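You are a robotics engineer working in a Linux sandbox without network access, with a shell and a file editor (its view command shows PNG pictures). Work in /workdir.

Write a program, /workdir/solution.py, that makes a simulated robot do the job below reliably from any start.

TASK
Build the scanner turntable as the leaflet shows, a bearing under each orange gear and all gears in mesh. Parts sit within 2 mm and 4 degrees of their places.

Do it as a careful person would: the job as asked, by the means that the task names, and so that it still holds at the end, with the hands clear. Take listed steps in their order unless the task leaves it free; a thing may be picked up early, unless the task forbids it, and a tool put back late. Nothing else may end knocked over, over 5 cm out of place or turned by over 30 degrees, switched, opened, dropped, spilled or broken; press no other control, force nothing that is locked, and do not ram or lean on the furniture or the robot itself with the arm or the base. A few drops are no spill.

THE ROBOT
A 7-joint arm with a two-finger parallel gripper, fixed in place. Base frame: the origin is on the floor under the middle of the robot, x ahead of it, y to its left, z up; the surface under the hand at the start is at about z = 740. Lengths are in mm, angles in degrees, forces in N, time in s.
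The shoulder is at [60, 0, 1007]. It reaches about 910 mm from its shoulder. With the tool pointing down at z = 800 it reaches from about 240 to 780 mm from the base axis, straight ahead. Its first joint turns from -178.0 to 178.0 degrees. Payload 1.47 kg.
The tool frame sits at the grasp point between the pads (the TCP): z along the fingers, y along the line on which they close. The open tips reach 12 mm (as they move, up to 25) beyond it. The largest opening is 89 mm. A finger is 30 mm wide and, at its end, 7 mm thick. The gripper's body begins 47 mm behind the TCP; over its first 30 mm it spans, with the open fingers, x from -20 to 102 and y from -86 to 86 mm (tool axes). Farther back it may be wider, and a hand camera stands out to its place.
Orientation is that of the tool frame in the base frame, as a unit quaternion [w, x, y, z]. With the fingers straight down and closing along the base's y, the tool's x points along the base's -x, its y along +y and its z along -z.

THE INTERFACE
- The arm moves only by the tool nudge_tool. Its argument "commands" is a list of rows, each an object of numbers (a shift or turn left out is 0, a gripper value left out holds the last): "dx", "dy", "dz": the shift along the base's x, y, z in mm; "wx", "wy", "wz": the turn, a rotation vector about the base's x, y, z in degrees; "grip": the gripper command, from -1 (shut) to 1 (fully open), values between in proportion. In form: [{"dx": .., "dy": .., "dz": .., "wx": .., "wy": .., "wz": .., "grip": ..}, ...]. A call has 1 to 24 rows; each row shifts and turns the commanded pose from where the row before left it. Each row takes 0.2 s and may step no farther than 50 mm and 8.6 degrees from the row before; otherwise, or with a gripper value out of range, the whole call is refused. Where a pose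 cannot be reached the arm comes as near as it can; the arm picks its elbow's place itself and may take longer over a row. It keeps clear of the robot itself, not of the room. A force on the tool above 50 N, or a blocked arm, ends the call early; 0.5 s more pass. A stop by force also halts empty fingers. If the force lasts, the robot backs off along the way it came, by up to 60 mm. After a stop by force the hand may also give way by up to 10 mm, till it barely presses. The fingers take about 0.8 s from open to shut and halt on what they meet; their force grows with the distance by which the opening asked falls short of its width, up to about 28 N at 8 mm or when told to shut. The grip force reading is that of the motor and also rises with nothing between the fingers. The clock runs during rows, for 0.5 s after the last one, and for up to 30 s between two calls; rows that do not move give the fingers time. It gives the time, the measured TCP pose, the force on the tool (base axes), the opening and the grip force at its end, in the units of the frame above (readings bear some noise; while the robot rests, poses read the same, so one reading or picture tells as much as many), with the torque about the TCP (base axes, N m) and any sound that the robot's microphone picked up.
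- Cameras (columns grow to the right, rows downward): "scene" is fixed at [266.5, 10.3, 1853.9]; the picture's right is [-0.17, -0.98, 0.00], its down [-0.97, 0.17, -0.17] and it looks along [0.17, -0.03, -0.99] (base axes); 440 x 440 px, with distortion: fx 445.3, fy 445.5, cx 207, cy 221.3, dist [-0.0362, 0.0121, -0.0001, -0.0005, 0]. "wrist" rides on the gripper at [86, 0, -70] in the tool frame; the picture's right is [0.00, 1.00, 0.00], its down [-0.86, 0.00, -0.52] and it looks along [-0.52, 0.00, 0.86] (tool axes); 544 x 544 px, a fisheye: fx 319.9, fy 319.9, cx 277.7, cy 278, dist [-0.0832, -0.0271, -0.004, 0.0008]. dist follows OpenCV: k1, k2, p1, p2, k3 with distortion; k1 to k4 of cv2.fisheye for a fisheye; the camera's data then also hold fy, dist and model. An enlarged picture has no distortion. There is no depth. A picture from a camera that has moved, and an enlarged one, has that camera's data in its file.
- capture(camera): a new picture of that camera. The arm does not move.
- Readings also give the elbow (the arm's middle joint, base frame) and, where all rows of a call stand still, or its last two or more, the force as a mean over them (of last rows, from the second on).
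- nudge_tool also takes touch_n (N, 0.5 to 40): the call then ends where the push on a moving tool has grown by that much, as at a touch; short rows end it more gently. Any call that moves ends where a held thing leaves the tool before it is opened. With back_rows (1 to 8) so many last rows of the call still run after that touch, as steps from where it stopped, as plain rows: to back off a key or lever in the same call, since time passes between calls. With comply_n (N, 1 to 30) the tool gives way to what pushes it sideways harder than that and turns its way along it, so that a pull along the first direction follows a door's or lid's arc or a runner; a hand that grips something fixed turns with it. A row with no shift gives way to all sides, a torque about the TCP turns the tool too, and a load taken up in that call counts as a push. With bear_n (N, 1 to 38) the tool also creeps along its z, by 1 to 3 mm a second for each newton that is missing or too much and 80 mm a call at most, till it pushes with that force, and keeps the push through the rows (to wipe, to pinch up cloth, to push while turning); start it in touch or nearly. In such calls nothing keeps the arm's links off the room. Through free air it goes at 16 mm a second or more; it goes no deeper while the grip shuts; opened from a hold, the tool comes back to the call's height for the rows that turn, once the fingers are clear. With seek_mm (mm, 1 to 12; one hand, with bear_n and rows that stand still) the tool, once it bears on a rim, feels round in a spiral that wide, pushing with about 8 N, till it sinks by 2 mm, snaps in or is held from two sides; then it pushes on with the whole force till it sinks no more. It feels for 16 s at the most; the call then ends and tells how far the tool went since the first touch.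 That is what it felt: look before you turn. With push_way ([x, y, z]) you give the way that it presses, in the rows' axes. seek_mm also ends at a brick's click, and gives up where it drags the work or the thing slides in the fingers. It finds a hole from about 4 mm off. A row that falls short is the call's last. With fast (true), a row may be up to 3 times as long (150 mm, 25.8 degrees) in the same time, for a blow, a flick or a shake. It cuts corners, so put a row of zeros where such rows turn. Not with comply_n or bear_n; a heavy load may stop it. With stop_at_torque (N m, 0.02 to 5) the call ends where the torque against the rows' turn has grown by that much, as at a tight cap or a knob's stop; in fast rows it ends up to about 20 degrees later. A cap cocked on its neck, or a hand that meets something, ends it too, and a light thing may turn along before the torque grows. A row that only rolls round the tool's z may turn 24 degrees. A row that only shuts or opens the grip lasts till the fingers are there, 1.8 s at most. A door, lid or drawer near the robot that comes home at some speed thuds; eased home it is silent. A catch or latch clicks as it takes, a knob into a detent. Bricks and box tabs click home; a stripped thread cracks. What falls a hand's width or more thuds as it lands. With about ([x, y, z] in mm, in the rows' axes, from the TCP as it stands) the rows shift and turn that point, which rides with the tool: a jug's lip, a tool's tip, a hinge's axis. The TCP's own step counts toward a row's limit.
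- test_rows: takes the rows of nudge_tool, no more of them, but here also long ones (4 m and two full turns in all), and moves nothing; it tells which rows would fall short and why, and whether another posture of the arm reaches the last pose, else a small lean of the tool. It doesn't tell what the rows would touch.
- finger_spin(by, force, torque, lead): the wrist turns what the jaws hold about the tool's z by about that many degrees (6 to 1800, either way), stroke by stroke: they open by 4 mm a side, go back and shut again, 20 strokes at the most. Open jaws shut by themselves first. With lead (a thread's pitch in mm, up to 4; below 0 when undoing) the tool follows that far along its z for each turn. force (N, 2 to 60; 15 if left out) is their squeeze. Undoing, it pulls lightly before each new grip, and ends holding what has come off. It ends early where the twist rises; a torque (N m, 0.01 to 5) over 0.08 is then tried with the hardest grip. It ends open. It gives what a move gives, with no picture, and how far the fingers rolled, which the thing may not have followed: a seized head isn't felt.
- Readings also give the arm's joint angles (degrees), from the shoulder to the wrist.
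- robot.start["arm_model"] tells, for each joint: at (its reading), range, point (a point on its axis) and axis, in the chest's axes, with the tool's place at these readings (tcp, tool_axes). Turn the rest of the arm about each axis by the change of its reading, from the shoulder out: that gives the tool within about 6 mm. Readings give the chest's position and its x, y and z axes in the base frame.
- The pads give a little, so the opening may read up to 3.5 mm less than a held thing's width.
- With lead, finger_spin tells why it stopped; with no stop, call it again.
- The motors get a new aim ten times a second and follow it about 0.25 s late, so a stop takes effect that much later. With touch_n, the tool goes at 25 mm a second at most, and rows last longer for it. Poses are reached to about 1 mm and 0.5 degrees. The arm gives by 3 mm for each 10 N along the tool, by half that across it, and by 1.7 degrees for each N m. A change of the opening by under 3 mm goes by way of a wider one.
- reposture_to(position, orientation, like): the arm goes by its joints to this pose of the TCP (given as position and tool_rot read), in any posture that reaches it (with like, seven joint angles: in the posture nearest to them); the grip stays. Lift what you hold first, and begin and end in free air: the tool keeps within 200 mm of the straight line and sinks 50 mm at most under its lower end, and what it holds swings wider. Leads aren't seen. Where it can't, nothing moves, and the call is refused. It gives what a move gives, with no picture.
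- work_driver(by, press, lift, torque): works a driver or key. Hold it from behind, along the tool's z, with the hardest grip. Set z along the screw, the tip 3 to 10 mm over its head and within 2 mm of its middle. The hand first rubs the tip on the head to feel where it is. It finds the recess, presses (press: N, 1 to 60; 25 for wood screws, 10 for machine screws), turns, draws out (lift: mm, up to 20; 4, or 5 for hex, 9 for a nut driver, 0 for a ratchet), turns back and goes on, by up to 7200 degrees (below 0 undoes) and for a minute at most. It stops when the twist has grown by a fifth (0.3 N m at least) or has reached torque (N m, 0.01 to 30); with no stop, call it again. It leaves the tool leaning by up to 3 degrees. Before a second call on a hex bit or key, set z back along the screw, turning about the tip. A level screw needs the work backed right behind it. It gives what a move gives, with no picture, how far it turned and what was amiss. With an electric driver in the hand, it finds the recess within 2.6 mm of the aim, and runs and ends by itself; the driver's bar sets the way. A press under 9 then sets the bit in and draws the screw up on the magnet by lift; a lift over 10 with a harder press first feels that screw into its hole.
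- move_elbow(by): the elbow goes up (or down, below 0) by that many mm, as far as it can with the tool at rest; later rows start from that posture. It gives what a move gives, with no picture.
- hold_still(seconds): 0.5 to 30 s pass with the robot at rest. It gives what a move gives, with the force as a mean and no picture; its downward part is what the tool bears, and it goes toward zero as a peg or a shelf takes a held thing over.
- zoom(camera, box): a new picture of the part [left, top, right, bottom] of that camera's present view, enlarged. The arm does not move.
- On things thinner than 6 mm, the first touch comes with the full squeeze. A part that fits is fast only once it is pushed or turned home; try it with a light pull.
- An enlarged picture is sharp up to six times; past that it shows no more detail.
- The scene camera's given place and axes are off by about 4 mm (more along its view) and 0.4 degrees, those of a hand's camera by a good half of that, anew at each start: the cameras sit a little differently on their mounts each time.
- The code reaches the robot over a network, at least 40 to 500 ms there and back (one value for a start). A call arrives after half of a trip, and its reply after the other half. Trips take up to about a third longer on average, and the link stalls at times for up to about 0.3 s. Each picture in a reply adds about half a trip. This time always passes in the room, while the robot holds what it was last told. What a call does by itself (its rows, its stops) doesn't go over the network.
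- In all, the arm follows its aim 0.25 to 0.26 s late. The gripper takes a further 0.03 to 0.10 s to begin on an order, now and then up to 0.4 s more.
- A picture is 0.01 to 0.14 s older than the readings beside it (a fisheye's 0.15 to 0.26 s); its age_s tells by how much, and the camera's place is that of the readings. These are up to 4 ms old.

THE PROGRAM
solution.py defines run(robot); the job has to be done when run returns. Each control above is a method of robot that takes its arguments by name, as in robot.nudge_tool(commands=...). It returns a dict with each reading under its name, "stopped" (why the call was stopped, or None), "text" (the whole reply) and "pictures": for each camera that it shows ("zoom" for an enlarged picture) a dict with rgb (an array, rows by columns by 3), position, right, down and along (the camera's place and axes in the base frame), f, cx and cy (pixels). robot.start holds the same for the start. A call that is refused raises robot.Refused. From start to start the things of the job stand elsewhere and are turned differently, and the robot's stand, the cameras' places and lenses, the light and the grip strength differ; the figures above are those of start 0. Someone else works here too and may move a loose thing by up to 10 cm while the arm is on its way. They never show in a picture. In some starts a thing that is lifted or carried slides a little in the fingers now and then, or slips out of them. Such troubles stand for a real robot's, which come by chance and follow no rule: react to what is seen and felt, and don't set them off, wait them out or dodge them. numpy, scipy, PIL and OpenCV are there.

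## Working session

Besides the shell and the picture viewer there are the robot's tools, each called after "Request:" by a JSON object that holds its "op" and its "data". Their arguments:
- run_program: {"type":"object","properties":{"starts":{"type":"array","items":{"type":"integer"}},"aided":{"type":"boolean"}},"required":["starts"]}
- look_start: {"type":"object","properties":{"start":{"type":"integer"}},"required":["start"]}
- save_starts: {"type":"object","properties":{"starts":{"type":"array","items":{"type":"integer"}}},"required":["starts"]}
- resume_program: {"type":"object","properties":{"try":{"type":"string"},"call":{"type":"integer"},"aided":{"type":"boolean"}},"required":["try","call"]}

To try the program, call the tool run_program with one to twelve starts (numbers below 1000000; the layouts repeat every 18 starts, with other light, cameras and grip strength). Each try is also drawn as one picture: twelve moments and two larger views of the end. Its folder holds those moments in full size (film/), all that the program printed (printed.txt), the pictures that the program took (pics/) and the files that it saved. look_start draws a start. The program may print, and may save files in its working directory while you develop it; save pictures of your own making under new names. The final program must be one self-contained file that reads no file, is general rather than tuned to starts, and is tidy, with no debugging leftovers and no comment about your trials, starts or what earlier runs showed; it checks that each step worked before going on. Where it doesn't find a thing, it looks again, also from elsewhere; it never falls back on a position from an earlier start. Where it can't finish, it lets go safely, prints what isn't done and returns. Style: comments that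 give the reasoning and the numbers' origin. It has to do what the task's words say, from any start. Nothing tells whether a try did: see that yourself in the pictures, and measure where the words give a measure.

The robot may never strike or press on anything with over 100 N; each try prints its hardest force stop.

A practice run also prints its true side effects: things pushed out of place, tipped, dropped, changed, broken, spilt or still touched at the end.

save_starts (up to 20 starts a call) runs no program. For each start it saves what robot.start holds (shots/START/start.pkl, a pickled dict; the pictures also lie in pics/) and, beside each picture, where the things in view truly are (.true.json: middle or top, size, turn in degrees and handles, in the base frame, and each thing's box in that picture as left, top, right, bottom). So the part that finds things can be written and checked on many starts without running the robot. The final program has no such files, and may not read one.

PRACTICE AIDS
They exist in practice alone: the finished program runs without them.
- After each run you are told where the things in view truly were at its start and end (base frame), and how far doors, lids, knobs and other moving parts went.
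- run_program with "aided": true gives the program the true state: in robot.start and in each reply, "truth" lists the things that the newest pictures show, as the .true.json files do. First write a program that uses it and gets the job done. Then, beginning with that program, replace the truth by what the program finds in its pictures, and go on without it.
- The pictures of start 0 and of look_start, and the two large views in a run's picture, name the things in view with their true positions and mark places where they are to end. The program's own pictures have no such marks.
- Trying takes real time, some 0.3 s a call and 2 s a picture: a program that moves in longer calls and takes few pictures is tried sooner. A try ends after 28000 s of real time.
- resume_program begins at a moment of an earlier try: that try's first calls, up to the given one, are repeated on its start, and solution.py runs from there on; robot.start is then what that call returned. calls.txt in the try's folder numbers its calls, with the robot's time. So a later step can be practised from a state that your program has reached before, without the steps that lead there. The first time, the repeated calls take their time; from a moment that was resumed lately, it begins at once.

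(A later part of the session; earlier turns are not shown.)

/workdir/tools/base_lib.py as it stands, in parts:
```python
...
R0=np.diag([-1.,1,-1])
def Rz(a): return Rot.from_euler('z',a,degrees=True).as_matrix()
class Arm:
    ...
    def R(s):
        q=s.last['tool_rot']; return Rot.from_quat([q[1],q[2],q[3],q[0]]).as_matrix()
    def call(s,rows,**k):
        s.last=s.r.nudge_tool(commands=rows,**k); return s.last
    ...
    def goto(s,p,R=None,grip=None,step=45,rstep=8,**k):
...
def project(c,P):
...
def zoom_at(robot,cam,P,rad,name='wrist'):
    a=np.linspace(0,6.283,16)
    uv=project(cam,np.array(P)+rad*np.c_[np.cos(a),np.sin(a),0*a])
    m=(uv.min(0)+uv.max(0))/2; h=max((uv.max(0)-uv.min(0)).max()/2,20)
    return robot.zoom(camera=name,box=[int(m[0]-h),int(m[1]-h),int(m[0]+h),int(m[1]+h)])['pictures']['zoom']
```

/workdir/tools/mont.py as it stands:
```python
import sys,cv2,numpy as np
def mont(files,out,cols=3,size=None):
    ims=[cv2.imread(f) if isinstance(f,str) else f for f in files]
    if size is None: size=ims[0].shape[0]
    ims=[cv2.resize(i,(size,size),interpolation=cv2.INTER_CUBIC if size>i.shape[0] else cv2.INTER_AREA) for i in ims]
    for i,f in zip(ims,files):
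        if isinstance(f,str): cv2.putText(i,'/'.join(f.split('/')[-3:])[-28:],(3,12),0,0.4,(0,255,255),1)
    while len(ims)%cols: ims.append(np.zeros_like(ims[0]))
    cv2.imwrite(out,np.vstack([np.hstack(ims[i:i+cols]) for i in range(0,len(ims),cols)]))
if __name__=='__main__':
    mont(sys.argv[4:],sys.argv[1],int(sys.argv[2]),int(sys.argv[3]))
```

```bash
cd /workdir; sed 's/the force on the tool changed.*tool got//' runs/004_start0/printed.txt | cut -c1-150 | head -95
```

```text
t: 3.6
position: [449.6, -0.4, 1060.0]
tool_rot: [-0.001, 1.0, -0.002, 0.001]
ft_force: [-0.1, 0.3, -0.3]
moment: [0.0, 0.0, 0.0]
width: 88.7
grasp_force: 0.0
joint angles: [0.9, -17.5, -0.9, 119.5, -0.1, 77.9, 0.3]
elbow: [22.7, -2.5, 1303.8]
chest position: [0.0, 0.0, 1007.0]
chest axes: [[1.0, 0.0, 0.0], [0.0, 1.0, 0.0], [0.0, 0.0, 1.0]]
view 6.6 [598.8, -235.3, 900.0] [0.0, 1.0, 0.002, -0.001] [-0.3, 0.8, -0.3] 88.7 None [-13.  26. -12.  93.   6.  61. -28.]
view 9.6 [658.8, -234.1, 860.1] [0.0, 1.0, 0.003, -0.002] [0.3, -0.7, 0.1] 88.7 None [-14.  40. -11.  78.   8.  63. -26.]
view 12.7 [717.3, -235.0, 830.5] [0.001, 1.0, -0.002, 0.001] [0.0, -0.2, 0.0] 88.7 None [-15.  57.  -9.  54.   8.  70. -23.]
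view 17.3 [652.1, -205.4, 879.4] [-0.001, 0.765, -0.644, 0.002] [0.4, 0.9, -0.4] 88.7 None [ -1.  37. -25.  83.  17.  64.  51.]
view 21.1 [665.0, -273.5, 831.5] [0.001, 0.766, -0.643, 0.0] [0.4, 0.7, -0.5] 88.7 None [ -9.  49. -24.  71.  19.  64.  46.]
view 26.4 [683.3, -221.5, 878.7] [-0.002, -0.26, 0.966, 0.0] [0.9, 0.4, 0.1] 88.7 None [  2.  49. -35.  68.  27.  72. 117.]
view 29.6 [614.1, -258.6, 830.1] [0.003, -0.259, 0.966, 0.0] [-1.1, 0.8, 0.3] 88.7 None [  3.  42. -37.  90.  28.  58. 108.]
view 35.9 [628.5, -230.5, 880.6] [0.001, 0.996, -0.086, 0.002] [0.7, 0.6, -0.2] 88.7 None [-13.  33. -12.  87.   7.  61. -16.]
view 41.1 [658.8, -265.8, 880.8] [0.001, 0.708, 0.706, 0.0] [0.4, 0.1, 1.0] 88.7 None [ -27.   42.    4.   72.   -3.   67. -112.]
view 44.2 [658.1, -194.2, 829.8] [0.001, 0.708, 0.706, 0.0] [0.1, 0.3, -0.4] 88.7 None [ -22.   39.    5.   85.   -4.   56. -106.]
view 49.3 [647.5, -234.2, 878.3] [-0.001, 0.985, 0.027, -0.168] [-0.3, -1.3, -0.3] 88.7 None [-17.  69. -12.  22.   3. 107. -25.]
view 53.1 [597.8, -234.5, 900.6] [0.001, 1.0, 0.002, -0.002] [0.6, 0.0, -1.0] 88.7 None [-14.  26. -12.  93.   6.  61. -27.]
dict_keys(['stopped', 'text', 'taken', 'truth', 'pictures'])
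at 58.2 [378.8, -139.3, 800.2] [-0.004, 1.0, -0.003, 0.0] [-0.4, -0.1, -0.1] 88.7 None [-10.  -4. -14. 154.  -1.  31. -23.]
zero 59.1 [378.8, -139.3, 800.2] [-0.003, 1.0, -0.002, 0.0] [0.5, 0.5, -0.8] 88.7 None [-10.  -4. -14. 154.  -1.  31. -23.]
zero 60.1 [378.9, -139.3, 800.2] [-0.003, 1.0, -0.002, 0.0] [-0.5, 0.7, -0.1] 88.7 None [-10.  -4. -14. 154.  -1.  31. -23.]
zero 61.0 [378.9, -139.3, 800.2] [-0.003, 1.0, -0.002, 0.0] [0.1, 0.4, -0.1] 88.7 None [-10.  -4. -14. 154.  -1.  31. -23.]
dx+.2 61.9 [378.9, -139.3, 800.2] [-0.003, 1.0, -0.002, 0.0] [0.4, 0.2, 0.6] 88.7 None [-10.  -4. -14. 154.  -1.  31. -23.]
dx+.2 62.8 [379.7, -139.3, 800.0] [-0.003, 1.0, -0.002, 0.0] [-0.4, 0.2, 0.0] 88.7 None [-10.  -4. -14. 153.  -1.  31. -23.]
dx+.2 63.8 [379.7, -139.3, 800.0] [-0.003, 1.0, -0.002, 0.0] [-0.8, 0.1, 0.0] 88.7 None [-10.  -4. -14. 153.  -1.  31. -23.]
dx+.2 64.7 [379.7, -139.3, 800.0] [-0.003, 1.0, -0.002, 0.0] [1.0, 1.0, -0.2] 88.7 None [-10.  -4. -14. 153.  -1.  31. -23.]
dx+.2 65.6 [379.7, -139.3, 800.0] [-0.003, 1.0, -0.002, 0.0] [0.4, -0.7, 0.2] 88.7 None [-10.  -4. -14. 153.  -1.  31. -23.]
dx+.2 66.6 [379.7, -139.3, 800.0] [-0.003, 1.0, -0.002, 0.0] [-0.3, -0.3, 0.0] 88.7 None [-10.  -4. -14. 153.  -1.  31. -23.]
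dx-.2 67.5 [380.9, -139.4, 800.0] [-0.003, 1.0, -0.002, 0.0] [-0.2, -0.4, 0.8] 88.7 None [-10.  -4. -14. 153.  -1.  31. -23.]
dx-.2 68.4 [380.9, -139.4, 800.0] [-0.003, 1.0, -0.002, 0.0] [-0.1, 0.0, 0.2] 88.7 None [-10.  -4. -14. 153.  -1.  31. -23.]
dx-.2 69.3 [379.7, -139.4, 800.2] [-0.003, 1.0, -0.002, 0.0] [0.5, 0.7, -0.2] 88.7 None [-10.  -4. -14. 153.  -1.  31. -23.]
dx-.2 70.3 [379.7, -139.4, 800.1] [-0.003, 1.0, -0.002, 0.0] [0.2, 0.1, -0.4] 88.7 None [-10.  -4. -14. 153.  -1.  31. -23.]
dx-.2 71.2 [379.8, -140.5, 800.0] [-0.003, 1.0, -0.002, 0.0] [0.1, 0.1, 0.3] 88.7 None [-10.  -4. -14. 153.  -1.  31. -23.]
dx-.2 72.1 [379.8, -140.5, 800.0] [-0.003, 1.0, -0.002, 0.0] [0.2, -0.6, 0.0] 88.7 None [-10.  -4. -14. 153.  -1.  31. -23.]
dy+.3 73.2 [379.4, -139.7, 800.3] [-0.003, 1.0, -0.002, 0.001] [0.6, -0.3, -1.4] 88.7 None [-10.  -4. -14. 153.  -1.  31. -23.]
dy+.3 74.1 [379.3, -139.8, 800.2] [-0.003, 1.0, -0.002, 0.0] [-0.1, -0.7, 0.3] 88.7 None [-10.  -4. -14. 153.  -1.  31. -23.]
dy+.3 75.0 [379.4, -138.8, 800.3] [-0.003, 1.0, -0.002, 0.0] [-0.5, -0.1, 0.0] 88.7 None [-10.  -4. -14. 153.  -1.  31. -23.]
dy+.3 76.0 [379.4, -138.9, 800.4] [-0.003, 1.0, -0.002, 0.0] [1.1, 0.0, -0.2] 88.7 None [-10.  -4. -14. 153.  -1.  31. -23.]
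dy-.3 76.9 [379.4, -138.9, 800.3] [-0.003, 1.0, -0.002, 0.0] [0.2, 0.3, -0.7] 88.7 None [-10.  -4. -14. 153.  -1.  31. -23.]
dy-.3 77.8 [379.4, -138.9, 800.4] [-0.003, 1.0, -0.002, 0.0] [0.8, 0.4, 1.2] 88.7 None [-10.  -4. -14. 153.  -1.  31. -23.]
dy-.3 78.7 [379.2, -139.9, 799.9] [-0.003, 1.0, -0.002, 0.0] [0.4, 0.3, 0.0] 88.7 None [-10.  -4. -14. 153.  -1.  31. -23.]
dy-.3 79.7 [379.2, -139.8, 799.8] [-0.003, 1.0, -0.002, 0.0] [-0.7, -0.2, -0.3] 88.7 None [-10.  -4. -14. 153.  -1.  31. -23.]
grip 1 81.5 [379.4, -141.0, 775.2] [0.001, 1.0, -0.002, 0.0] [-1.1, 1.1, 0.8] 88.7 None [-10.   1. -14. 154.   0.  25. -24.]
touch 86.8 [379.7, -140.0, 752.3] [0.0, 1.0, -0.002, -0.001] [0.1, 0.8, -0.1] 88.7 stopped in row 21:  [-10.   6. -13. 154.   4.  20. -26.]
t: 86.8
position: [379.7, -140.0, 752.3]
tool_rot: [0.0, 1.0, -0.002, -0.001]
ft_force: [0.1, 0.8, -0.1]
moment: [0.05, 0.01, 0.01]
width: 88.7
grasp_force: 0.0
joint angles: [-9.7, 5.9, -13.2, 153.9, 3.7, 20.4, -26.1]
elbow: [140.1, -26.1, 1293.8]
joints allow a turn about the tool's z of: [240.0, -150.0]
chest position: [0.0, 0.0, 1007.0]
chest axes: [[1.0, 0.0, 0.0], [0.0, 1.0, 0.0], [0.0, 0.0, 1.0]]
stopped in row 21: 
hold 88.1 [379.7, -140.0, 752.3] [0.0, 1.0, -0.002, 0.0] [0.0, -0.3, 0.4] 88.7 None [-10.   6. -13. 154.   4.  20. -26.]
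zero 89.4 [379.7, -140.0, 752.3] [0.0, 1.0, -0.002, 0.0] [-0.6, 0.1, -0.1] 88.7 None [-10.   6. -13. 154.   4.  20. -26.]
-2 90.9 [379.8, -140.1, 752.2] [0.0, 1.0, -0.002, 0.0] [-2.2, 1.5, 5.1] 88.7 None [-10.   6. -13. 154.   4.  20. -26.]
grip 0.6 93.2 [379.4, -139.7, 773.4] [0.0, 1.0, 0.003, 0.0] [0.1, -0.1, 0.6] 71.0 None [-10.   1. -14. 154.   1.  25. -24.]
touch 97.1 [380.3, -140.1, 758.5] [0.0, 1.0, 0.003, 0.0] [-0.9, -0.2, 0.4] 71.0 stopped in row 14:  [-10.   5. -14. 154.   3.  22. -26.]
hold 98.3 [380.3, -140.2, 758.6] [0.0, 1.0, 0.003, 0.0] [0.3, -0.2, 1.1] 71.0 None [-10.   5. -14. 154.   3.  22. -26.]
zero 99.7 [380.3, -140.2, 758.6] [0.0, 1.0, 0.003, 0.0] [-0.5, 0.4, 0.6] 71.0 None [-10.   5. -14. 154.   3.  22. -26.]
-2 101.2 [380.4, -140.4, 758.3] [0.0, 1.0, 0.003, 0.0] [-1.3, -0.2, 4.9] 71.0 None [-10.   5. -14. 154.   3.  22. -26.]
grip 0.3 103.2 [379.6, -140.2, 773.6] [0.0, 1.0, -0.002, -0.001] [0.2, -0.4, 0.6] 58.0 None [-10.   1. -14. 154.   1.  25. -24.]
touch 106.7 [379.7, -140.0, 761.4] [0.0, 1.0, -0.002, 0.0] [-0.2, 0.4, -0.4] 58.0 stopped in row 12:  [-10.   4. -14. 154.   2.  22. -25.]
hold 107.9 [379.7, -140.0, 761.4] [0.0, 1.0, -0.002, 0.0] [0.0, -0.6, 0.4] 58.0 None [-10.   4. -14. 154.   2.  22. -25.]
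zero 109.2 [379.7, -140.0, 761.4] [0.0, 1.0, -0.002, 0.0] [0.0, -0.4, -0.5] 58.0 None [-10.   4. -14. 154.   2.  22. -25.]
-2 110.8 [379.7, -140.2, 761.3] [0.0, 1.0, -0.002, 0.0] [-1.7, 0.8, 5.4] 58.0 None [-10.   4. -14. 154.   2.  22. -25.]
grip 0 112.8 [379.4, -139.4, 773.6] [0.0, 1.0, 0.001, 0.0] [0.0, 0.1, -0.8] 43.9 None [ -9.   1. -14. 154.   1.  25. -24.]
touch 115.8 [379.8, -139.8, 763.5] [0.0, 1.0, 0.001, 0.0] [0.7, 0.9, 1.0] 43.9 stopped in row 10:  [ -9.   3. -14. 154.   2.  23. -25.]
hold 117.1 [379.8, -139.8, 763.5] [0.0, 1.0, 0.001, 0.0] [0.1, 0.5, 0.5] 43.9 None [ -9.   3. -14. 154.   2.  23. -25.]
zero 118.4 [379.8, -139.8, 763.5] [0.0, 1.0, 0.001, 0.0] [0.3, 0.5, 0.3] 43.9 None [ -9.   3. -14. 154.   2.  23. -25.]
-2 119.9 [379.8, -139.9, 763.4] [0.0, 1.0, 0.001, 0.0] [-1.4, 1.2, 5.4] 43.9 None [ -9.   4. -14. 154.   2.  23. -25.]
grip -0.25 122.0 [379.4, -139.4, 772.9] [0.0, 1.0, 0.001, 0.0] [-0.1, -0.1, 0.1] 32.9 None [ -9.   1. -14. 154.   1.  25. -24.]
touch 124.9 [380.4, -139.9, 764.7] [0.0, 1.0, 0.001, 0.0] [-0.3, 0.5, 0.6] 32.9 stopped in row 9:  [ -9.   3. -14. 154.   2.  23. -25.]
hold 126.1 [380.4, -139.9, 764.7] [0.0, 1.0, 0.001, 0.0] [0.1, -0.3, 0.0] 32.9 None [ -9.   3. -14. 154.   2.  23. -25.]
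zero 127.4 [380.4, -139.9, 764.7] [0.0, 1.0, 0.001, 0.0] [-0.3, 0.5, 0.2] 32.9 None [ -9.   3. -14. 154.   2.  23. -25.]
-2 128.9 [380.6, -139.8, 764.6] [0.0, 1.0, 0.0, 0.0] [-2.5, -1.5, 5.6] 32.9 None [ -9.   3. -14. 154.   2.  23. -25.]
grip -0.5 131.2 [379.3, -139.7, 772.6] [0.0, 1.0, 0.001, 0.0] [-0.1, -0.3, -0.3] 21.8 None [ -9.   1. -14. 154.   1.  25. -24.]
touch 133.8 [380.2, -140.0, 765.4] [0.0, 1.0, 0.001, 0.0] [0.7, 0.2, -0.9] 21.8 stopped in row 8:  [ -9.   3. -14. 154.   2.  23. -25.]
hold 135.1 [380.3, -140.0, 765.5] [0.0, 1.0, 0.001, 0.0] [-0.7, 0.3, 0.1] 21.8 None [ -9.   3. -14. 154.   2.  23. -25.]
zero 136.4 [380.3, -140.0, 765.5] [0.0, 1.0, 0.001, 0.0] [0.7, -0.2, -0.4] 21.8 None [ -9.   3. -14. 154.   2.  23. -25.]
-2 137.9 [380.4, -140.1, 765.2] [0.0, 1.0, 0.001, 0.0] [-2.5, 1.0, 4.8] 21.8 None [ -9.   3. -14. 154.   2.  23. -25.]
grip -0.8 140.1 [379.5, -139.4, 772.8] [0.0, 1.0, 0.001, 0.0] [-1.4, 0.6, 0.3] 8.0 None [ -9.   1. -14. 154.   1.  25. -24.]
touch 143.0 [379.2, -139.3, 764.9] [0.0, 1.0, 0.001, 0.0] [0.0, 0.9, -0.1] 8.0 stopped in row 9:  [ -9.   3. -14. 154.   2.  23. -25.]
hold 144.2 [379.2, -139.3, 764.9] [0.0, 1.0, 0.001, 0.0] [0.0, -0.1, -0.1] 8.0 None [ -9.   3. -14. 154.   2.  23. -25.]
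zero 145.5 [379.2, -139.3, 764.9] [0.0, 1.0, 0.001, 0.0] [0.4, 0.7, -0.1] 8.0 None [ -9.   3. -14. 154.   2.  23. -25.]
```

```bash
cd /workdir; cat > tools/m2.py <<'E'
import sys; sys.path.insert(0,'tools')
from base_lib import *
from mont import mont
from scipy.optimize import least_squares
L=pickle.load(open('runs/004_start0/looks.pkl','rb'))
def rect(c,ctr,z,half,n=900):
    g=(np.arange(n)-(n-1)/2)*2*half/n
    X,Y=np.meshgrid(g,g)
    uv=project(c,np.c_[X.ravel()+ctr[0],Y.ravel()+ctr[1],np.full(n*n,z)]).astype(np.float32)
    return cv2.remap(c['rgb'],uv[:,0].reshape(n,n),uv[:,1].reshape(n,n),cv2.INTER_CUBIC),X+ctr[0],Y+ctr[1]
obs=[];ims=[]
Z=752
for p,q,cam,z in L['views']:
    im,X,Y=rect(z,(658,-235),Z,72,720); ims.append(im[:,:,::-1].copy())
    g=im.mean(2).astype(np.float32); bg=cv2.morphologyEx(cv2.GaussianBlur(g,(0,0),1),cv2.MORPH_CLOSE,np.ones((41,41)))
    d=1-g/np.maximum(bg,1); m=((d>0.35)&(bg>120)).astype(np.uint8)
    cs,_=cv2.findContours(m,cv2.RETR_LIST,cv2.CHAIN_APPROX_NONE); pts=[]
    for c in cs:
        A=cv2.contourArea(c)/25
        if 20<A<36:
            (x,y),(a,b),_=cv2.fitEllipse(c)
            if a/b>.9: pts.append([X[0,0]+x/5,Y[0,0]+y/5,Z]); dd=a/5
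    pts=np.array(pts); obs.append((z,pts,project(z,pts))); print(len(pts),dd,end='; ')
mont(ims[:8]+[L['s0']['rgb'][:,:,::-1],L['g1'][3]['rgb'][:,:,::-1],L['g-0.25'][3]['rgb'][:,:,::-1],L['g-1'][3]['rgb'][:,:,::-1]],'view/a.png',4,450)
ref=max([o[1] for o in obs],key=len)
I=[]
for z,pts,uv in obs:
    D=np.linalg.norm(pts[:,None]-ref[None],axis=2); i=D.argmin(1); ok=D.min(1)<7; I.append((i[ok],uv[ok]))
def corr(c,x):
    A=np.array([c['right'],c['down'],c['along']]).T
    B=A@Rot.from_rotvec(x[3:6],degrees=True).as_matrix(); d=dict(c)
    d.update(position=c['position']+A@x[:3],right=B[:,0],down=B[:,1],along=B[:,2]); return d
def back(c,uv,z):
    r=np.c_[(uv[:,0]-c['cx'])/c['f'],(uv[:,1]-c['cy'])/c['f'],np.ones(len(uv))]@np.array([c['right'],c['down'],c['along']])
    return c['position']+r*((z-c['position'][2])/r[:,2])[:,None]
def res(x,split=False):
    P=ref[:,:2]+x[7:].reshape(-1,2); o=[]
    for (z,_,_),(i,uv) in zip(obs,I):
        o.append(back(corr(z,x),uv,Z+x[6])[:,:2]-P[i])
    return o if split else np.concatenate(o).ravel()
s=least_squares(res,np.zeros(7+2*len(ref))); print(s.x[:7].round(2))
for o in res(s.x,True): print(o.mean(0).round(2),o.std(0).round(2))
P=ref[:,:2]+s.x[7:].reshape(-1,2); c=P.mean(0); print(c,len(P)); r=np.hypot(*(P-c).T); a=np.degrees(np.arctan2(*(P-c).T[::-1]))-20
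for k in np.lexsort((a,r.round(-1))): print(r[k].round(2),a[k].round(1),end=' | ')
E
python3 tools/m2.py
```

```text
44 6.181753158569336; 42 6.160723495483398; 40 6.176900100708008; 43 6.163709259033203; 41 6.180757904052735; 44 6.172967529296875; 41 6.152946090698242; 43 6.206201553344727; 44 6.2078289031982425; 41 6.21167221069336; 42 6.2272216796875; 44 6.185876846313477; [ 0.01 -0.93 -0.9   0.06 -0.05 -0.08  0.74]
[0.04 0.04] [0.04 0.03]
[0.05 0.15] [0.06 0.04]
[0.35 0.04] [0.13 0.09]
[-0.09 -0.22] [0.04 0.05]
[-0.07 -0.08] [0.05 0.09]
[-0.13  0.09] [0.06 0.03]
[0.14 0.22] [0.2  0.07]
[-0.1   0.17] [0.02 0.03]
[-0.02 -0.18] [0.05 0.05]
[-0.1  -0.22] [0.09 0.12]
[-0.    0.29] [0.06 0.06]
[-0.01 -0.29] [0.05 0.04]
[ 659.34553464 -234.28080045] 44
23.53 -179.9 | 23.4 -135.0 | 23.42 -90.0 | 23.43 -45.0 | 23.42 -0.0 | 23.42 45.0 | 23.48 89.9 | 23.47 135.2 | 39.04 -180.0 | 39.04 -150.1 | 39.01 -120.0 | 39.02 -90.0 | 39.05 -60.1 | 39.05 -30.0 | 38.98 -0.0 | 39.05 30.0 | 39.05 60.0 | 39.02 90.0 | 39.03 119.9 | 39.08 150.0 | 54.55 -195.1 | 54.55 -180.0 | 54.56 -165.0 | 54.63 -150.0 | 54.54 -135.0 | 54.65 -120.0 | 54.59 -105.1 | 54.59 -90.0 | 54.6 -75.0 | 54.66 -60.0 | 54.58 -45.0 | 54.67 -30.0 | 54.6 -15.1 | 54.6 -0.0 | 54.6 15.0 | 54.66 30.0 | 54.56 45.0 | 54.66 60.0 | 54.58 74.9 | 54.57 90.0 | 54.56 105.0 | 54.62 120.0 | 54.52 135.0 | 54.62 150.0 | 
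```

View /workdir/view/a.png

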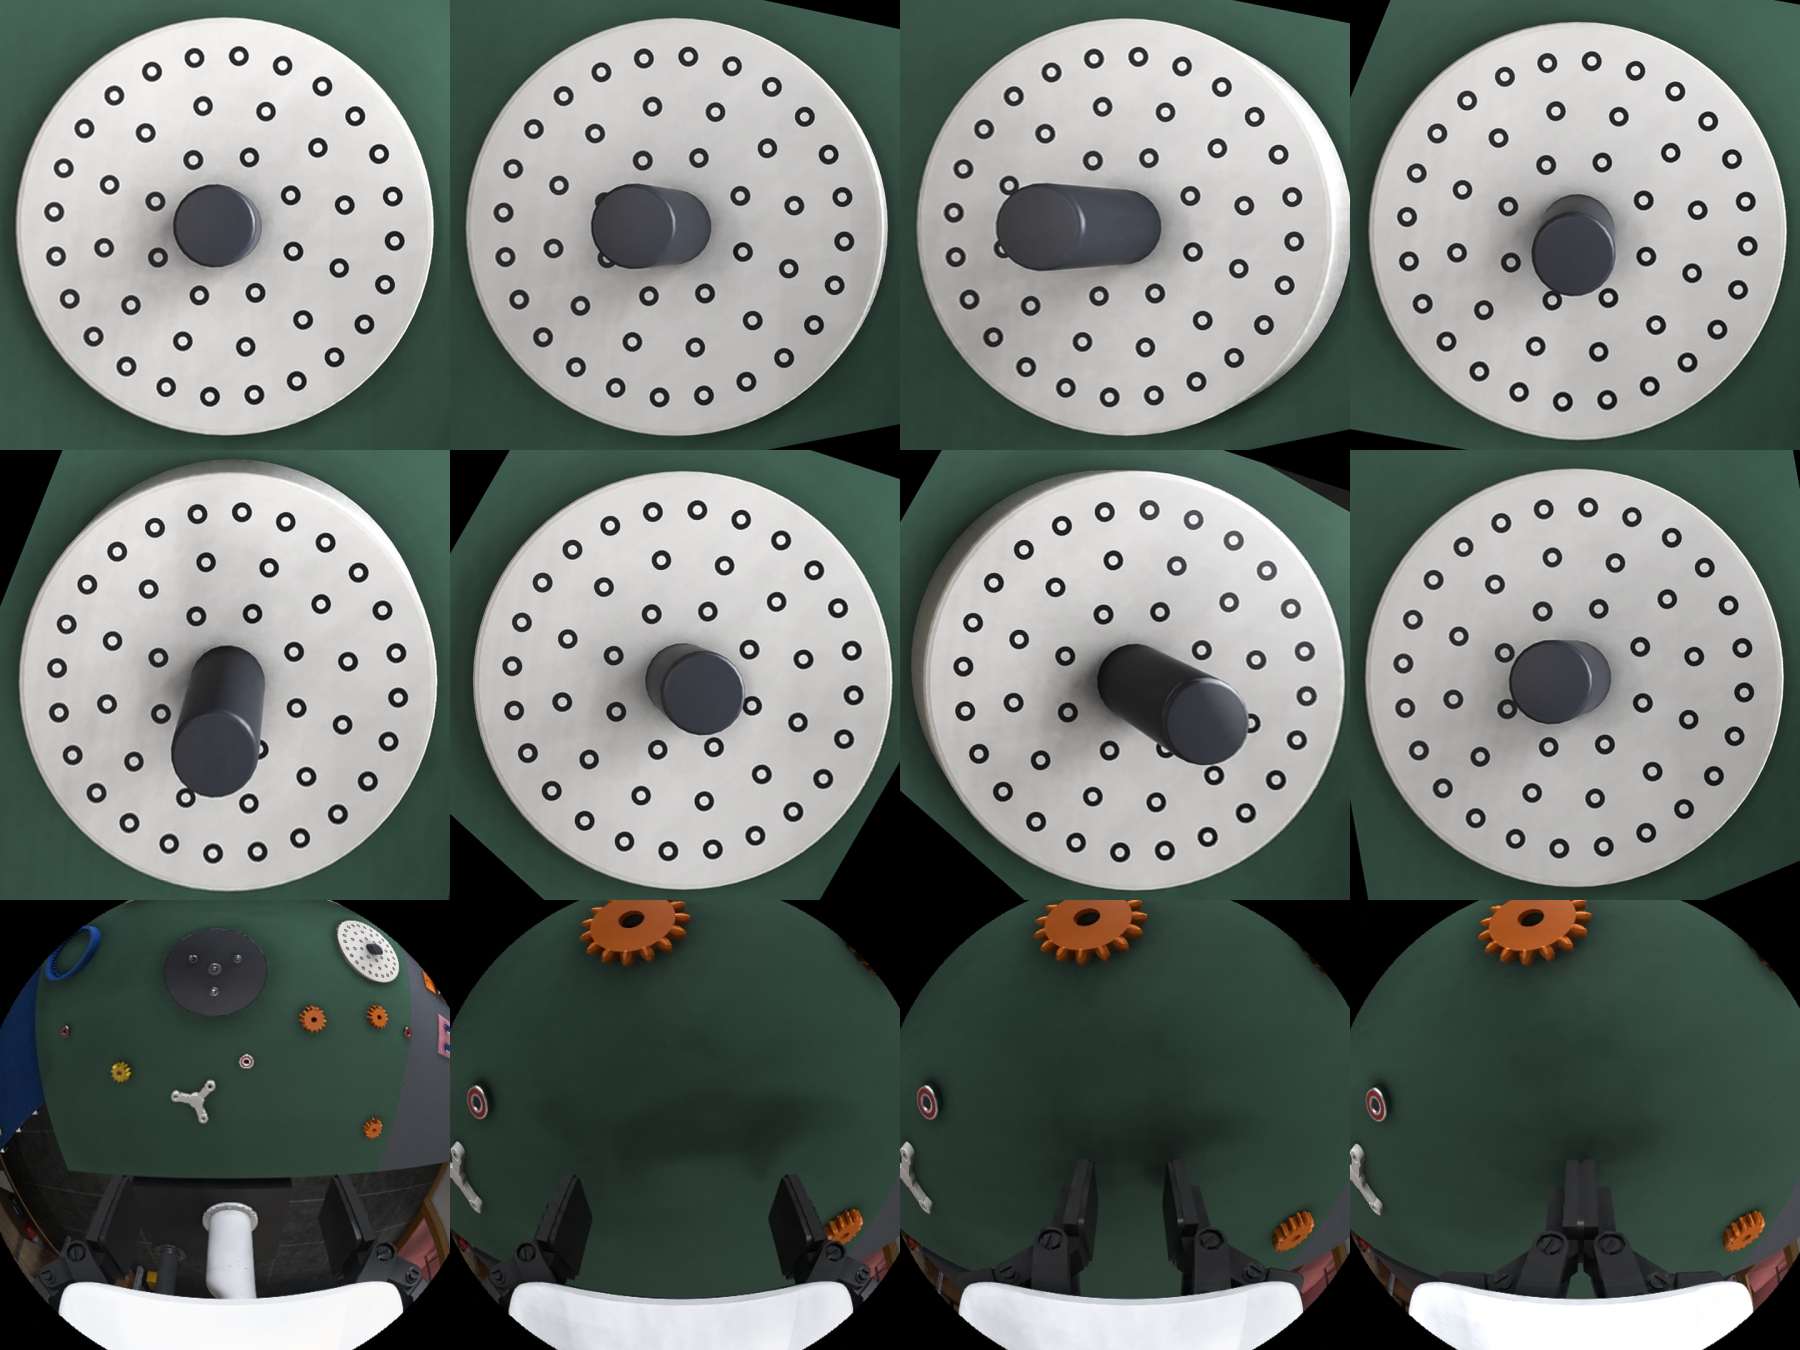

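```bash
cd /workdir; cat >> tools/base_lib.py <<'E'
def quat(R):
    q=Rot.from_matrix(R).as_quat(); return [float(q[3]),float(q[0]),float(q[1]),float(q[2])]
def Ry(a): return Rot.from_euler('y',a,degrees=True).as_matrix()
E
cat tools/base_lib.py > solution.py; cat >> solution.py <<'E'
def run(robot):
    a=Arm(robot)
    cmd=np.array([580.,0,900])
    a.last=robot.reposture_to(position=[450,0,1060],orientation=quat(Rz(180)@R0),like=[0,-10,0,110,0,75,0])
    a.last=robot.reposture_to(position=list(cmd),orientation=quat(Rz(180)@R0),like=[0,20,0,100,0,60,0])
    def mv(d,n=1,tag='',**k):
        d=np.array(d,float); cmd[:]+=d
        a.call([dict(zip(('dx','dy','dz'),map(float,d/n)))]*n,**k)
        print(tag,cmd.round(1),(a.p-cmd).round(1),Rot.from_matrix(a.R@(Rz(180)@R0).T).as_rotvec(degrees=True).round(1),a.last['joint angles'])
    for i in range(3): mv([0,0,0])
    for i in range(3):
        a.last=robot.hold_still(seconds=3); print('hold',(a.p-cmd).round(1))
    for i in range(12): mv([0,.25,0])
    for i in range(12): mv([0,-.25,0])
    for i in range(10): mv([.25,0,0])
    for i in range(3):
        mv([0,0,-30],10,'dn'); mv([0,0,30],3,'up')
    for i in range(2):
        mv([0,10,0],1,'y+'); mv([0,-10,0],5,'y-')
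    for i in range(10): mv([0,0,-2],1,'z')
    for i in range(3): mv([0,0,0],10,'wait')
E
```

```text
(no output)
```

Request:
{"op": "run_program", "data": {"starts": [0], "aided": true}}

```text
start 0: the program ran to its end; ended at 86 s after 65 calls; force stops 0; side effects: none; picture: runs/005_start0/film.png
truly, at the start (base frame, mm): turntable base middle [569.0, 20.0, 770.0], turned 88.0 degrees; ball bearing middle [507.0, 290.0, 743.0], turned 14.0 degrees; planet gear middle [308.0, -276.0, 747.0], turned -132.0 degrees; ball bearing middle [511.0, -325.0, 743.0], turned 72.0 degrees; planet gear middle [524.0, -244.0, 747.0], turned 104.0 degrees; ball bearing middle [425.0, -25.0, 743.0], turned -30.0 degrees; planet gear middle [499.0, -124.0, 747.0], turned 174.0 degrees; sun gear middle [416.0, 179.0, 747.0], turned 13.0 degrees; ring gear middle [676.0, 279.0, 755.0], turned 176.0 degrees; gear keeper middle [362.0, 63.0, 744.0], turned -13.0 degrees; turntable platter middle [658.0, -235.0, 758.0], turned 20.0 degrees
truly, at the end (base frame, mm): turntable base middle [569.0, 20.0, 770.0], turned 88.0 degrees; ball bearing middle [507.0, 290.0, 743.0], turned 14.0 degrees; planet gear middle [308.0, -276.0, 747.0], turned -132.0 degrees; ball bearing middle [511.0, -325.0, 743.0], turned 72.0 degrees; planet gear middle [524.0, -244.0, 747.0], turned 104.0 degrees; ball bearing middle [425.0, -25.0, 743.0], turned -30.0 degrees; planet gear middle [499.0, -124.0, 747.0], turned 174.0 degrees; sun gear middle [416.0, 179.0, 747.0], turned 13.0 degrees; ring gear middle [676.0, 279.0, 755.0], turned 176.0 degrees; gear keeper middle [362.0, 63.0, 744.0], turned -13.0 degrees; turntable platter middle [658.0, -235.0, 758.0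], turned 20.0 degrees; leaflet middle [859.0, -30.0, 873.0], turned -90.0 degrees; magnifying glass middle [820.0, -370.0, 749.0], turned 176.0 degrees
, 13.6, -1.0, 111.4, 0.4, 55.0, -0.3]
 [582.2   0.  900. ] [-1.  -0.2  0. ] [ 0.1 -0.1  0. ] [0.9, 13.6, -1.0, 111.4, 0.4, 55.0, -0.3]
 [582.5   0.  900. ] [-0.1 -0.6  0.1] [ 0.1 -0.1  0. ] [0.8, 13.8, -1.0, 111.1, 0.4, 55.0, -0.3]
dn [582.5   0.  870. ] [-0.7 -0.3 -0.2] [ 0.1 -0.1  0. ] [0.8, 16.1, -1.0, 113.3, 0.5, 50.6, -0.4]
up [582.5   0.  900. ] [-0.4  0.4 -0.2] [ 0.1 -0.1  0. ] [0.9, 13.7, -1.0, 111.2, 0.4, 54.9, -0.3]
dn [582.5   0.  870. ] [-0.5  0.2 -0.5] [ 0.1 -0.1  0. ] [0.9, 16.1, -0.9, 113.3, 0.5, 50.5, -0.3]
up [582.5   0.  900. ] [-0.4  0.1 -0.3] [ 0.1 -0.1  0. ] [0.9, 13.7, -0.9, 111.3, 0.4, 54.9, -0.3]
dn [582.5   0.  870. ] [-0.4 -0.2 -0.4] [ 0.1 -0.1  0. ] [0.8, 16.1, -0.9, 113.2, 0.5, 50.6, -0.3]
up [582.5   0.  900. ] [-0.9 -0.  -0.2] [ 0.1 -0.1  0. ] [0.8, 13.6, -0.9, 111.3, 0.4, 54.9, -0.3]
y+ [582.5  10.  900. ] [-1.1 -0.1  0. ] [ 0.1 -0.1  0. ] [1.6, 13.6, -0.5, 111.4, 0.2, 55.0, 0.9]
y- [582.5   0.  900. ] [0.  0.3 0.1] [ 0.1 -0.1 -0.1] [0.8, 13.8, -0.9, 111.1, 0.4, 55.0, -0.2]
y+ [582.5  10.  900. ] [-0.7 -0.2 -0.1] [ 0.1 -0.1  0. ] [1.6, 13.7, -0.5, 111.3, 0.2, 55.0, 0.9]
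y- [582.5   0.  900. ] [-1.  -0.4 -0.1] [ 0.1 -0.1 -0.1] [0.8, 13.6, -1.0, 111.3, 0.4, 55.0, -0.3]
z [582.5   0.  898. ] [-1.  -0.2  0.3] [ 0.1 -0.1  0. ] [0.8, 13.8, -0.9, 111.4, 0.4, 54.7, -0.3]
z [582.5   0.  896. ] [-1.  -0.3 -0.6] [ 0.1 -0.   0. ] [0.8, 14.0, -0.9, 111.6, 0.4, 54.3, -0.3]
z [582.5   0.  894. ] [-0.7 -0.2  0.4] [ 0.1 -0.1  0. ] [0.8, 14.1, -0.9, 111.7, 0.4, 54.2, -0.3]
z [582.5   0.  892. ] [-0.8 -0.3 -0.1] [ 0.1 -0.1  0. ] [0.8, 14.3, -0.9, 111.8, 0.4, 53.8, -0.3]
z [582.5   0.  890. ] [-0.5 -0.2 -0.3] [ 0.1 -0.1  0. ] [0.8, 14.5, -0.9, 112.0, 0.4, 53.5, -0.3]
z [582.5   0.  888. ] [-0.5 -0.4  0. ] [ 0.1 -0.1  0. ] [0.8, 14.6, -0.9, 112.1, 0.4, 53.2, -0.3]
z [582.5   0.  886. ] [-0.7 -0.3  0.7] [ 0.1 -0.1  0. ] [0.8, 14.7, -0.9, 112.2, 0.4, 53.0, -0.3]
z [582.5   0.  884. ] [-0.6 -0.6  0.2] [ 0.1 -0.1  0. ] [0.8, 14.9, -0.9, 112.4, 0.4, 52.7, -0.3]
z [582.5   0.  882. ] [-0.7 -0.4 -0.4] [ 0.1 -0.1  0. ] [0.8, 15.1, -0.9, 112.6, 0.4, 52.3, -0.3]
z [582.5   0.  880. ] [-0.5 -0.5 -0.1] [ 0.1 -0.1  0. ] [0.8, 15.3, -0.9, 112.6, 0.5, 52.0, -0.4]
wait [582.5   0.  880. ] [-0.4 -0.5  0.1] [ 0.1 -0.1  0. ] [0.8, 15.3, -0.9, 112.6, 0.5, 52.0, -0.4]
wait [582.5   0.  880. ] [-0.4 -0.5  0.1] [ 0.1 -0.1  0. ] [0.8, 15.3, -0.9, 112.6, 0.5, 52.0, -0.4]
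wait [582.5   0.  880. ] [-0.4 -0.5  0.1] [ 0.1 -0.1  0. ] [0.8, 15.3, -0.9, 112.6, 0.5, 52.0, -0.3]
```

```bash
cd /workdir; cat runs/005_start0/printed.txt | tr -s ' '
```

```text
 [580. 0. 900.] [ 0.6 -0. -0.1] [ 0.1 -0.1 0. ] [0.9, 13.4, -1.0, 111.6, 0.4, 54.9, -0.3]
 [580. 0. 900.] [ 0.6 -0. -0.1] [ 0.1 -0.1 0. ] [0.9, 13.4, -1.0, 111.6, 0.4, 54.9, -0.3]
 [580. 0. 900.] [ 0.6 -0. -0.1] [ 0.1 -0.1 0. ] [0.9, 13.4, -1.0, 111.6, 0.4, 54.9, -0.3]
hold [ 0.6 -0. -0.1]
hold [ 0.6 -0. -0.1]
hold [ 0.6 -0. -0.1]
 [5.8e+02 2.0e-01 9.0e+02] [ 0.6 -0.2 -0.1] [ 0.1 -0.1 0. ] [0.9, 13.4, -1.0, 111.6, 0.4, 54.9, -0.3]
 [5.8e+02 5.0e-01 9.0e+02] [ 0.6 -0.5 -0.1] [ 0.1 -0.1 0. ] [0.9, 13.4, -1.0, 111.6, 0.4, 54.9, -0.3]
 [5.8e+02 8.0e-01 9.0e+02] [-0.5 -0.6 -0.1] [ 0.1 -0.1 0. ] [0.9, 13.2, -1.0, 111.8, 0.4, 54.8, -0.3]
 [580. 1. 900.] [-0.6 -0.9 -0.1] [ 0.1 -0.1 0. ] [0.9, 13.3, -1.0, 111.8, 0.4, 54.8, -0.3]
 [580. 1.2 900. ] [-0.3 0.1 0.2] [ 0.1 -0.1 0. ] [1.0, 13.3, -0.9, 111.8, 0.4, 54.8, -0.1]
 [580. 1.5 900. ] [-0.3 -0.3 0.2] [ 0.1 -0.1 0. ] [1.0, 13.3, -0.9, 111.8, 0.4, 54.8, -0.1]
 [580. 1.8 900. ] [-0.3 -0.6 0.2] [ 0.1 -0.1 0. ] [1.0, 13.3, -0.9, 111.8, 0.4, 54.8, -0.2]
 [580. 2. 900.] [0. 0.3 0. ] [ 0.1 -0.1 0. ] [1.0, 13.3, -0.9, 111.8, 0.4, 54.8, 0.0]
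 [580. 2.2 900. ] [ 0. -0. 0.] [ 0.1 -0.1 0. ] [1.0, 13.3, -0.9, 111.8, 0.4, 54.8, 0.0]
 [580. 2.5 900. ] [ 0. -0.4 0. ] [ 0.1 -0.1 0. ] [1.0, 13.3, -0.9, 111.8, 0.4, 54.8, 0.0]
 [580. 2.8 900. ] [ 0. -0.6 0. ] [ 0.1 -0.1 0. ] [1.0, 13.3, -0.9, 111.8, 0.4, 54.8, 0.0]
 [580. 3. 900.] [ 0. -0.9 0. ] [ 0.1 -0.1 0. ] [1.0, 13.3, -0.9, 111.8, 0.4, 54.8, 0.0]
 [580. 2.8 900. ] [ 0. -0.6 0. ] [ 0.1 -0.1 0. ] [1.0, 13.3, -0.9, 111.8, 0.4, 54.8, 0.0]
 [580. 2.5 900. ] [ 0. -0.4 0. ] [ 0.1 -0.1 0. ] [1.0, 13.3, -0.9, 111.8, 0.4, 54.8, 0.0]
 [580. 2.2 900. ] [ 0. -0.1 0. ] [ 0.1 -0.1 0. ] [1.0, 13.3, -0.9, 111.8, 0.4, 54.8, 0.0]
 [580. 2. 900.] [0. 0.1 0. ] [ 0.1 -0.1 0. ] [1.0, 13.3, -0.9, 111.8, 0.4, 54.8, 0.0]
 [580. 1.8 900. ] [0. 0.4 0. ] [ 0.1 -0.1 0. ] [1.0, 13.3, -0.9, 111.8, 0.4, 54.8, 0.0]
 [580. 1.5 900. ] [0. 0.6 0. ] [ 0.1 -0.1 0. ] [1.0, 13.3, -0.9, 111.8, 0.4, 54.8, 0.0]
 [580. 1.2 900. ] [-0.4 -0.4 0. ] [ 0.1 -0.1 -0.1] [0.9, 13.3, -0.9, 111.8, 0.4, 54.8, -0.2]
 [580. 1. 900.] [-0.4 -0.1 0. ] [ 0.1 -0.1 0. ] [1.0, 13.3, -0.9, 111.8, 0.4, 54.8, -0.2]
 [5.8e+02 8.0e-01 9.0e+02] [0.5 0.1 0. ] [ 0.1 -0.1 0. ] [0.9, 13.5, -1.0, 111.6, 0.4, 54.9, -0.2]
 [5.8e+02 5.0e-01 9.0e+02] [0.5 0.4 0. ] [ 0.1 -0.1 0. ] [0.9, 13.5, -0.9, 111.6, 0.4, 54.9, -0.2]
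 [5.8e+02 2.0e-01 9.0e+02] [ 0.2 -0.6 0.1] [ 0.1 -0.1 0. ] [0.9, 13.4, -1.0, 111.6, 0.4, 54.9, -0.3]
 [580. 0. 900.] [ 0.2 -0.2 0.1] [ 0.1 -0.1 0. ] [0.9, 13.4, -1.0, 111.6, 0.4, 54.9, -0.3]
 [580.2 0. 900. ] [-0. -0.2 0.1] [ 0.1 -0.1 0. ] [0.9, 13.4, -1.0, 111.6, 0.4, 54.9, -0.3]
 [580.5 0. 900. ] [-0.3 -0.2 0.1] [ 0.1 -0.1 0. ] [0.9, 13.4, -1.0, 111.6, 0.4, 54.9, -0.3]
 [580.8 0. 900. ] [-0.5 -0.2 0.1] [ 0.1 -0.1 0. ] [0.9, 13.4, -1.0, 111.6, 0.4, 54.9, -0.3]
 [581. 0. 900.] [-0.8 -0.2 0.1] [ 0.1 -0.1 0. ] [0.9, 13.4, -1.0, 111.6, 0.4, 54.9, -0.3]
 [581.2 0. 900. ] [-1. -0.2 0.1] [ 0.1 -0.1 0. ] [0.9, 13.4, -1.0, 111.6, 0.4, 54.9, -0.3]
 [581.5 0. 900. ] [-0.2 -0.2 -0.1] [ 0.1 -0.1 0. ] [0.9, 13.6, -1.0, 111.4, 0.4, 55.0, -0.3]
 [581.8 0. 900. ] [-0.5 -0.2 0. ] [ 0.1 -0.1 0. ] [0.9, 13.6, -1.0, 111.4, 0.4, 55.0, -0.3]
 [582. 0. 900.] [-0.7 -0.2 0. ] [ 0.1 -0.1 0. ] [0.9, 13.6, -1.0, 111.4, 0.4, 55.0, -0.3]
 [582.2 0. 900. ] [-1. -0.2 0. ] [ 0.1 -0.1 0. ] [0.9, 13.6, -1.0, 111.4, 0.4, 55.0, -0.3]
 [582.5 0. 900. ] [-0.1 -0.6 0.1] [ 0.1 -0.1 0. ] [0.8, 13.8, -1.0, 111.1, 0.4, 55.0, -0.3]
dn [582.5 0. 870. ] [-0.7 -0.3 -0.2] [ 0.1 -0.1 0. ] [0.8, 16.1, -1.0, 113.3, 0.5, 50.6, -0.4]
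up [582.5 0. 900. ] [-0.4 0.4 -0.2] [ 0.1 -0.1 0. ] [0.9, 13.7, -1.0, 111.2, 0.4, 54.9, -0.3]
dn [582.5 0. 870. ] [-0.5 0.2 -0.5] [ 0.1 -0.1 0. ] [0.9, 16.1, -0.9, 113.3, 0.5, 50.5, -0.3]
up [582.5 0. 900. ] [-0.4 0.1 -0.3] [ 0.1 -0.1 0. ] [0.9, 13.7, -0.9, 111.3, 0.4, 54.9, -0.3]
dn [582.5 0. 870. ] [-0.4 -0.2 -0.4] [ 0.1 -0.1 0. ] [0.8, 16.1, -0.9, 113.2, 0.5, 50.6, -0.3]
up [582.5 0. 900. ] [-0.9 -0. -0.2] [ 0.1 -0.1 0. ] [0.8, 13.6, -0.9, 111.3, 0.4, 54.9, -0.3]
y+ [582.5 10. 900. ] [-1.1 -0.1 0. ] [ 0.1 -0.1 0. ] [1.6, 13.6, -0.5, 111.4, 0.2, 55.0, 0.9]
y- [582.5 0. 900. ] [0. 0.3 0.1] [ 0.1 -0.1 -0.1] [0.8, 13.8, -0.9, 111.1, 0.4, 55.0, -0.2]
y+ [582.5 10. 900. ] [-0.7 -0.2 -0.1] [ 0.1 -0.1 0. ] [1.6, 13.7, -0.5, 111.3, 0.2, 55.0, 0.9]
y- [582.5 0. 900. ] [-1. -0.4 -0.1] [ 0.1 -0.1 -0.1] [0.8, 13.6, -1.0, 111.3, 0.4, 55.0, -0.3]
z [582.5 0. 898. ] [-1. -0.2 0.3] [ 0.1 -0.1 0. ] [0.8, 13.8, -0.9, 111.4, 0.4, 54.7, -0.3]
z [582.5 0. 896. ] [-1. -0.3 -0.6] [ 0.1 -0. 0. ] [0.8, 14.0, -0.9, 111.6, 0.4, 54.3, -0.3]
z [582.5 0. 894. ] [-0.7 -0.2 0.4] [ 0.1 -0.1 0. ] [0.8, 14.1, -0.9, 111.7, 0.4, 54.2, -0.3]
z [582.5 0. 892. ] [-0.8 -0.3 -0.1] [ 0.1 -0.1 0. ] [0.8, 14.3, -0.9, 111.8, 0.4, 53.8, -0.3]
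z [582.5 0. 890. ] [-0.5 -0.2 -0.3] [ 0.1 -0.1 0. ] [0.8, 14.5, -0.9, 112.0, 0.4, 53.5, -0.3]
z [582.5 0. 888. ] [-0.5 -0.4 0. ] [ 0.1 -0.1 0. ] [0.8, 14.6, -0.9, 112.1, 0.4, 53.2, -0.3]
z [582.5 0. 886. ] [-0.7 -0.3 0.7] [ 0.1 -0.1 0. ] [0.8, 14.7, -0.9, 112.2, 0.4, 53.0, -0.3]
z [582.5 0. 884. ] [-0.6 -0.6 0.2] [ 0.1 -0.1 0. ] [0.8, 14.9, -0.9, 112.4, 0.4, 52.7, -0.3]
z [582.5 0. 882. ] [-0.7 -0.4 -0.4] [ 0.1 -0.1 0. ] [0.8, 15.1, -0.9, 112.6, 0.4, 52.3, -0.3]
z [582.5 0. 880. ] [-0.5 -0.5 -0.1] [ 0.1 -0.1 0. ] [0.8, 15.3, -0.9, 112.6, 0.5, 52.0, -0.4]
wait [582.5 0. 880. ] [-0.4 -0.5 0.1] [ 0.1 -0.1 0. ] [0.8, 15.3, -0.9, 112.6, 0.5, 52.0, -0.4]
wait [582.5 0. 880. ] [-0.4 -0.5 0.1] [ 0.1 -0.1 0. ] [0.8, 15.3, -0.9, 112.6, 0.5, 52.0, -0.4]
wait [582.5 0. 880. ] [-0.4 -0.5 0.1] [ 0.1 -0.1 0. ] [0.8, 15.3, -0.9, 112.6, 0.5, 52.0, -0.3]
```

```bash
cd /workdir; cat tools/base_lib.py > solution.py; cat >> solution.py <<'E'
def tip(w): return np.interp(w,[0,8,22,33,44,58,71,88.7],[24.4,25,25.3,24.7,23.5,21.4,18.5,12.3])
def run(robot):
    a=Arm(robot); T={t['name']:t for t in robot.start['truth']}
    out={}
    def sh(tag):
        l=a.last; print(tag,l['position'],l['ft_force'],l['moment'],l['width'],l['grasp_force'],(l['stopped'] or '')[:60],[k for k in l if 'sound' in k or 'heard' in k])
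    RD=Rz(180)@R0
    a.last=robot.reposture_to(position=[450,0,1060],orientation=quat(RD),like=[0,-10,0,110,0,75,0])
    kc=np.array([362+1.3-1,63-7.9,0])
    jobs=[('bearing',[425.5,-25],0,22,741,18),('sun',[417,179],13+15-30,33,748,24),('planet',[500,-123.5],174+90-264,41.5,745,28),
          ('keeper',kc[:2]+13*np.array([np.cos(np.radians(77)),np.sin(np.radians(77))]),77-90,57,741,55),('platter',[659,-234.5],0,22,757,78),('ring',[676-58*.9135,279-58*.4067],24-90,7,759,125)]
    for n,xy,yaw,w,zt,rad in jobs:
        R=Rz(yaw)@RD; p=np.r_[xy,zt+tip(w)]
        a.goto(p+[0,0,110],R,grip=min(1,(w+20)/44.4-1)); 
        cam=robot.capture(camera='wrist')['pictures']['wrist']
        c=np.r_[xy,750] if n!='ring' else np.array([676,279,755.])
        out[n+'_far']=(a.last,zoom_at(robot,cam,c,min(rad,78)))
        a.goto(p+[0,0,15],R); a.goto(p,R,step=3,touch_n=5); sh(n+' down')
        a.call([{'grip':-1}]); a.call([{},{}]); sh('shut')
        def look(k):
            cam=robot.capture(camera='wrist')['pictures']['wrist']
            out[n+k]=(a.last,zoom_at(robot,cam,c+a.p-p,min(rad,78)) if n not in('ring','platter') else cam)
        look('_shut')
        a.goto(p+[0,0,120],R,step=20); a.last=robot.hold_still(seconds=2); sh('lift')
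        look('_held')
        print([t for t in robot.capture(camera='wrist')['truth'] if t['centre'][2]>800])
        if n in('planet','keeper','platter','ring'):
            J=a.last['joint angles']
            a.last=robot.reposture_to(position=[450,0,1100],orientation=quat(RD),like=[0,-10,0,110,0,75,0])
            a.goto([480,0,1300],Ry(-90)@RD); sh('side')
            sc=robot.start['pictures']['scene']
            out[n+'_side']=(a.last,zoom_at(robot,sc,a.p,max(rad,75),'scene'))
            a.goto([450,0,1450],Ry(-160)@RD); sh('up')
            out[n+'_under']=(a.last,zoom_at(robot,sc,a.p+a.R[:,2]*25,rad+8,'scene'))
            a.goto([480,0,1300],Ry(-90)@RD); a.goto([450,0,1100],RD)
            a.last=robot.reposture_to(position=list(p+[0,0,120]),orientation=quat(R),like=J)
        a.goto(p+[0,0,15],R); a.goto(p-[0,0,3],R,step=2,touch_n=4); sh('back')
        a.call([{'grip':min(1,(w+20)/44.4-1)}]); a.goto(p+[0,0,110],R)
    pickle.dump(out,open('looks.pkl','wb'))
E
```

```text
(no output)
```

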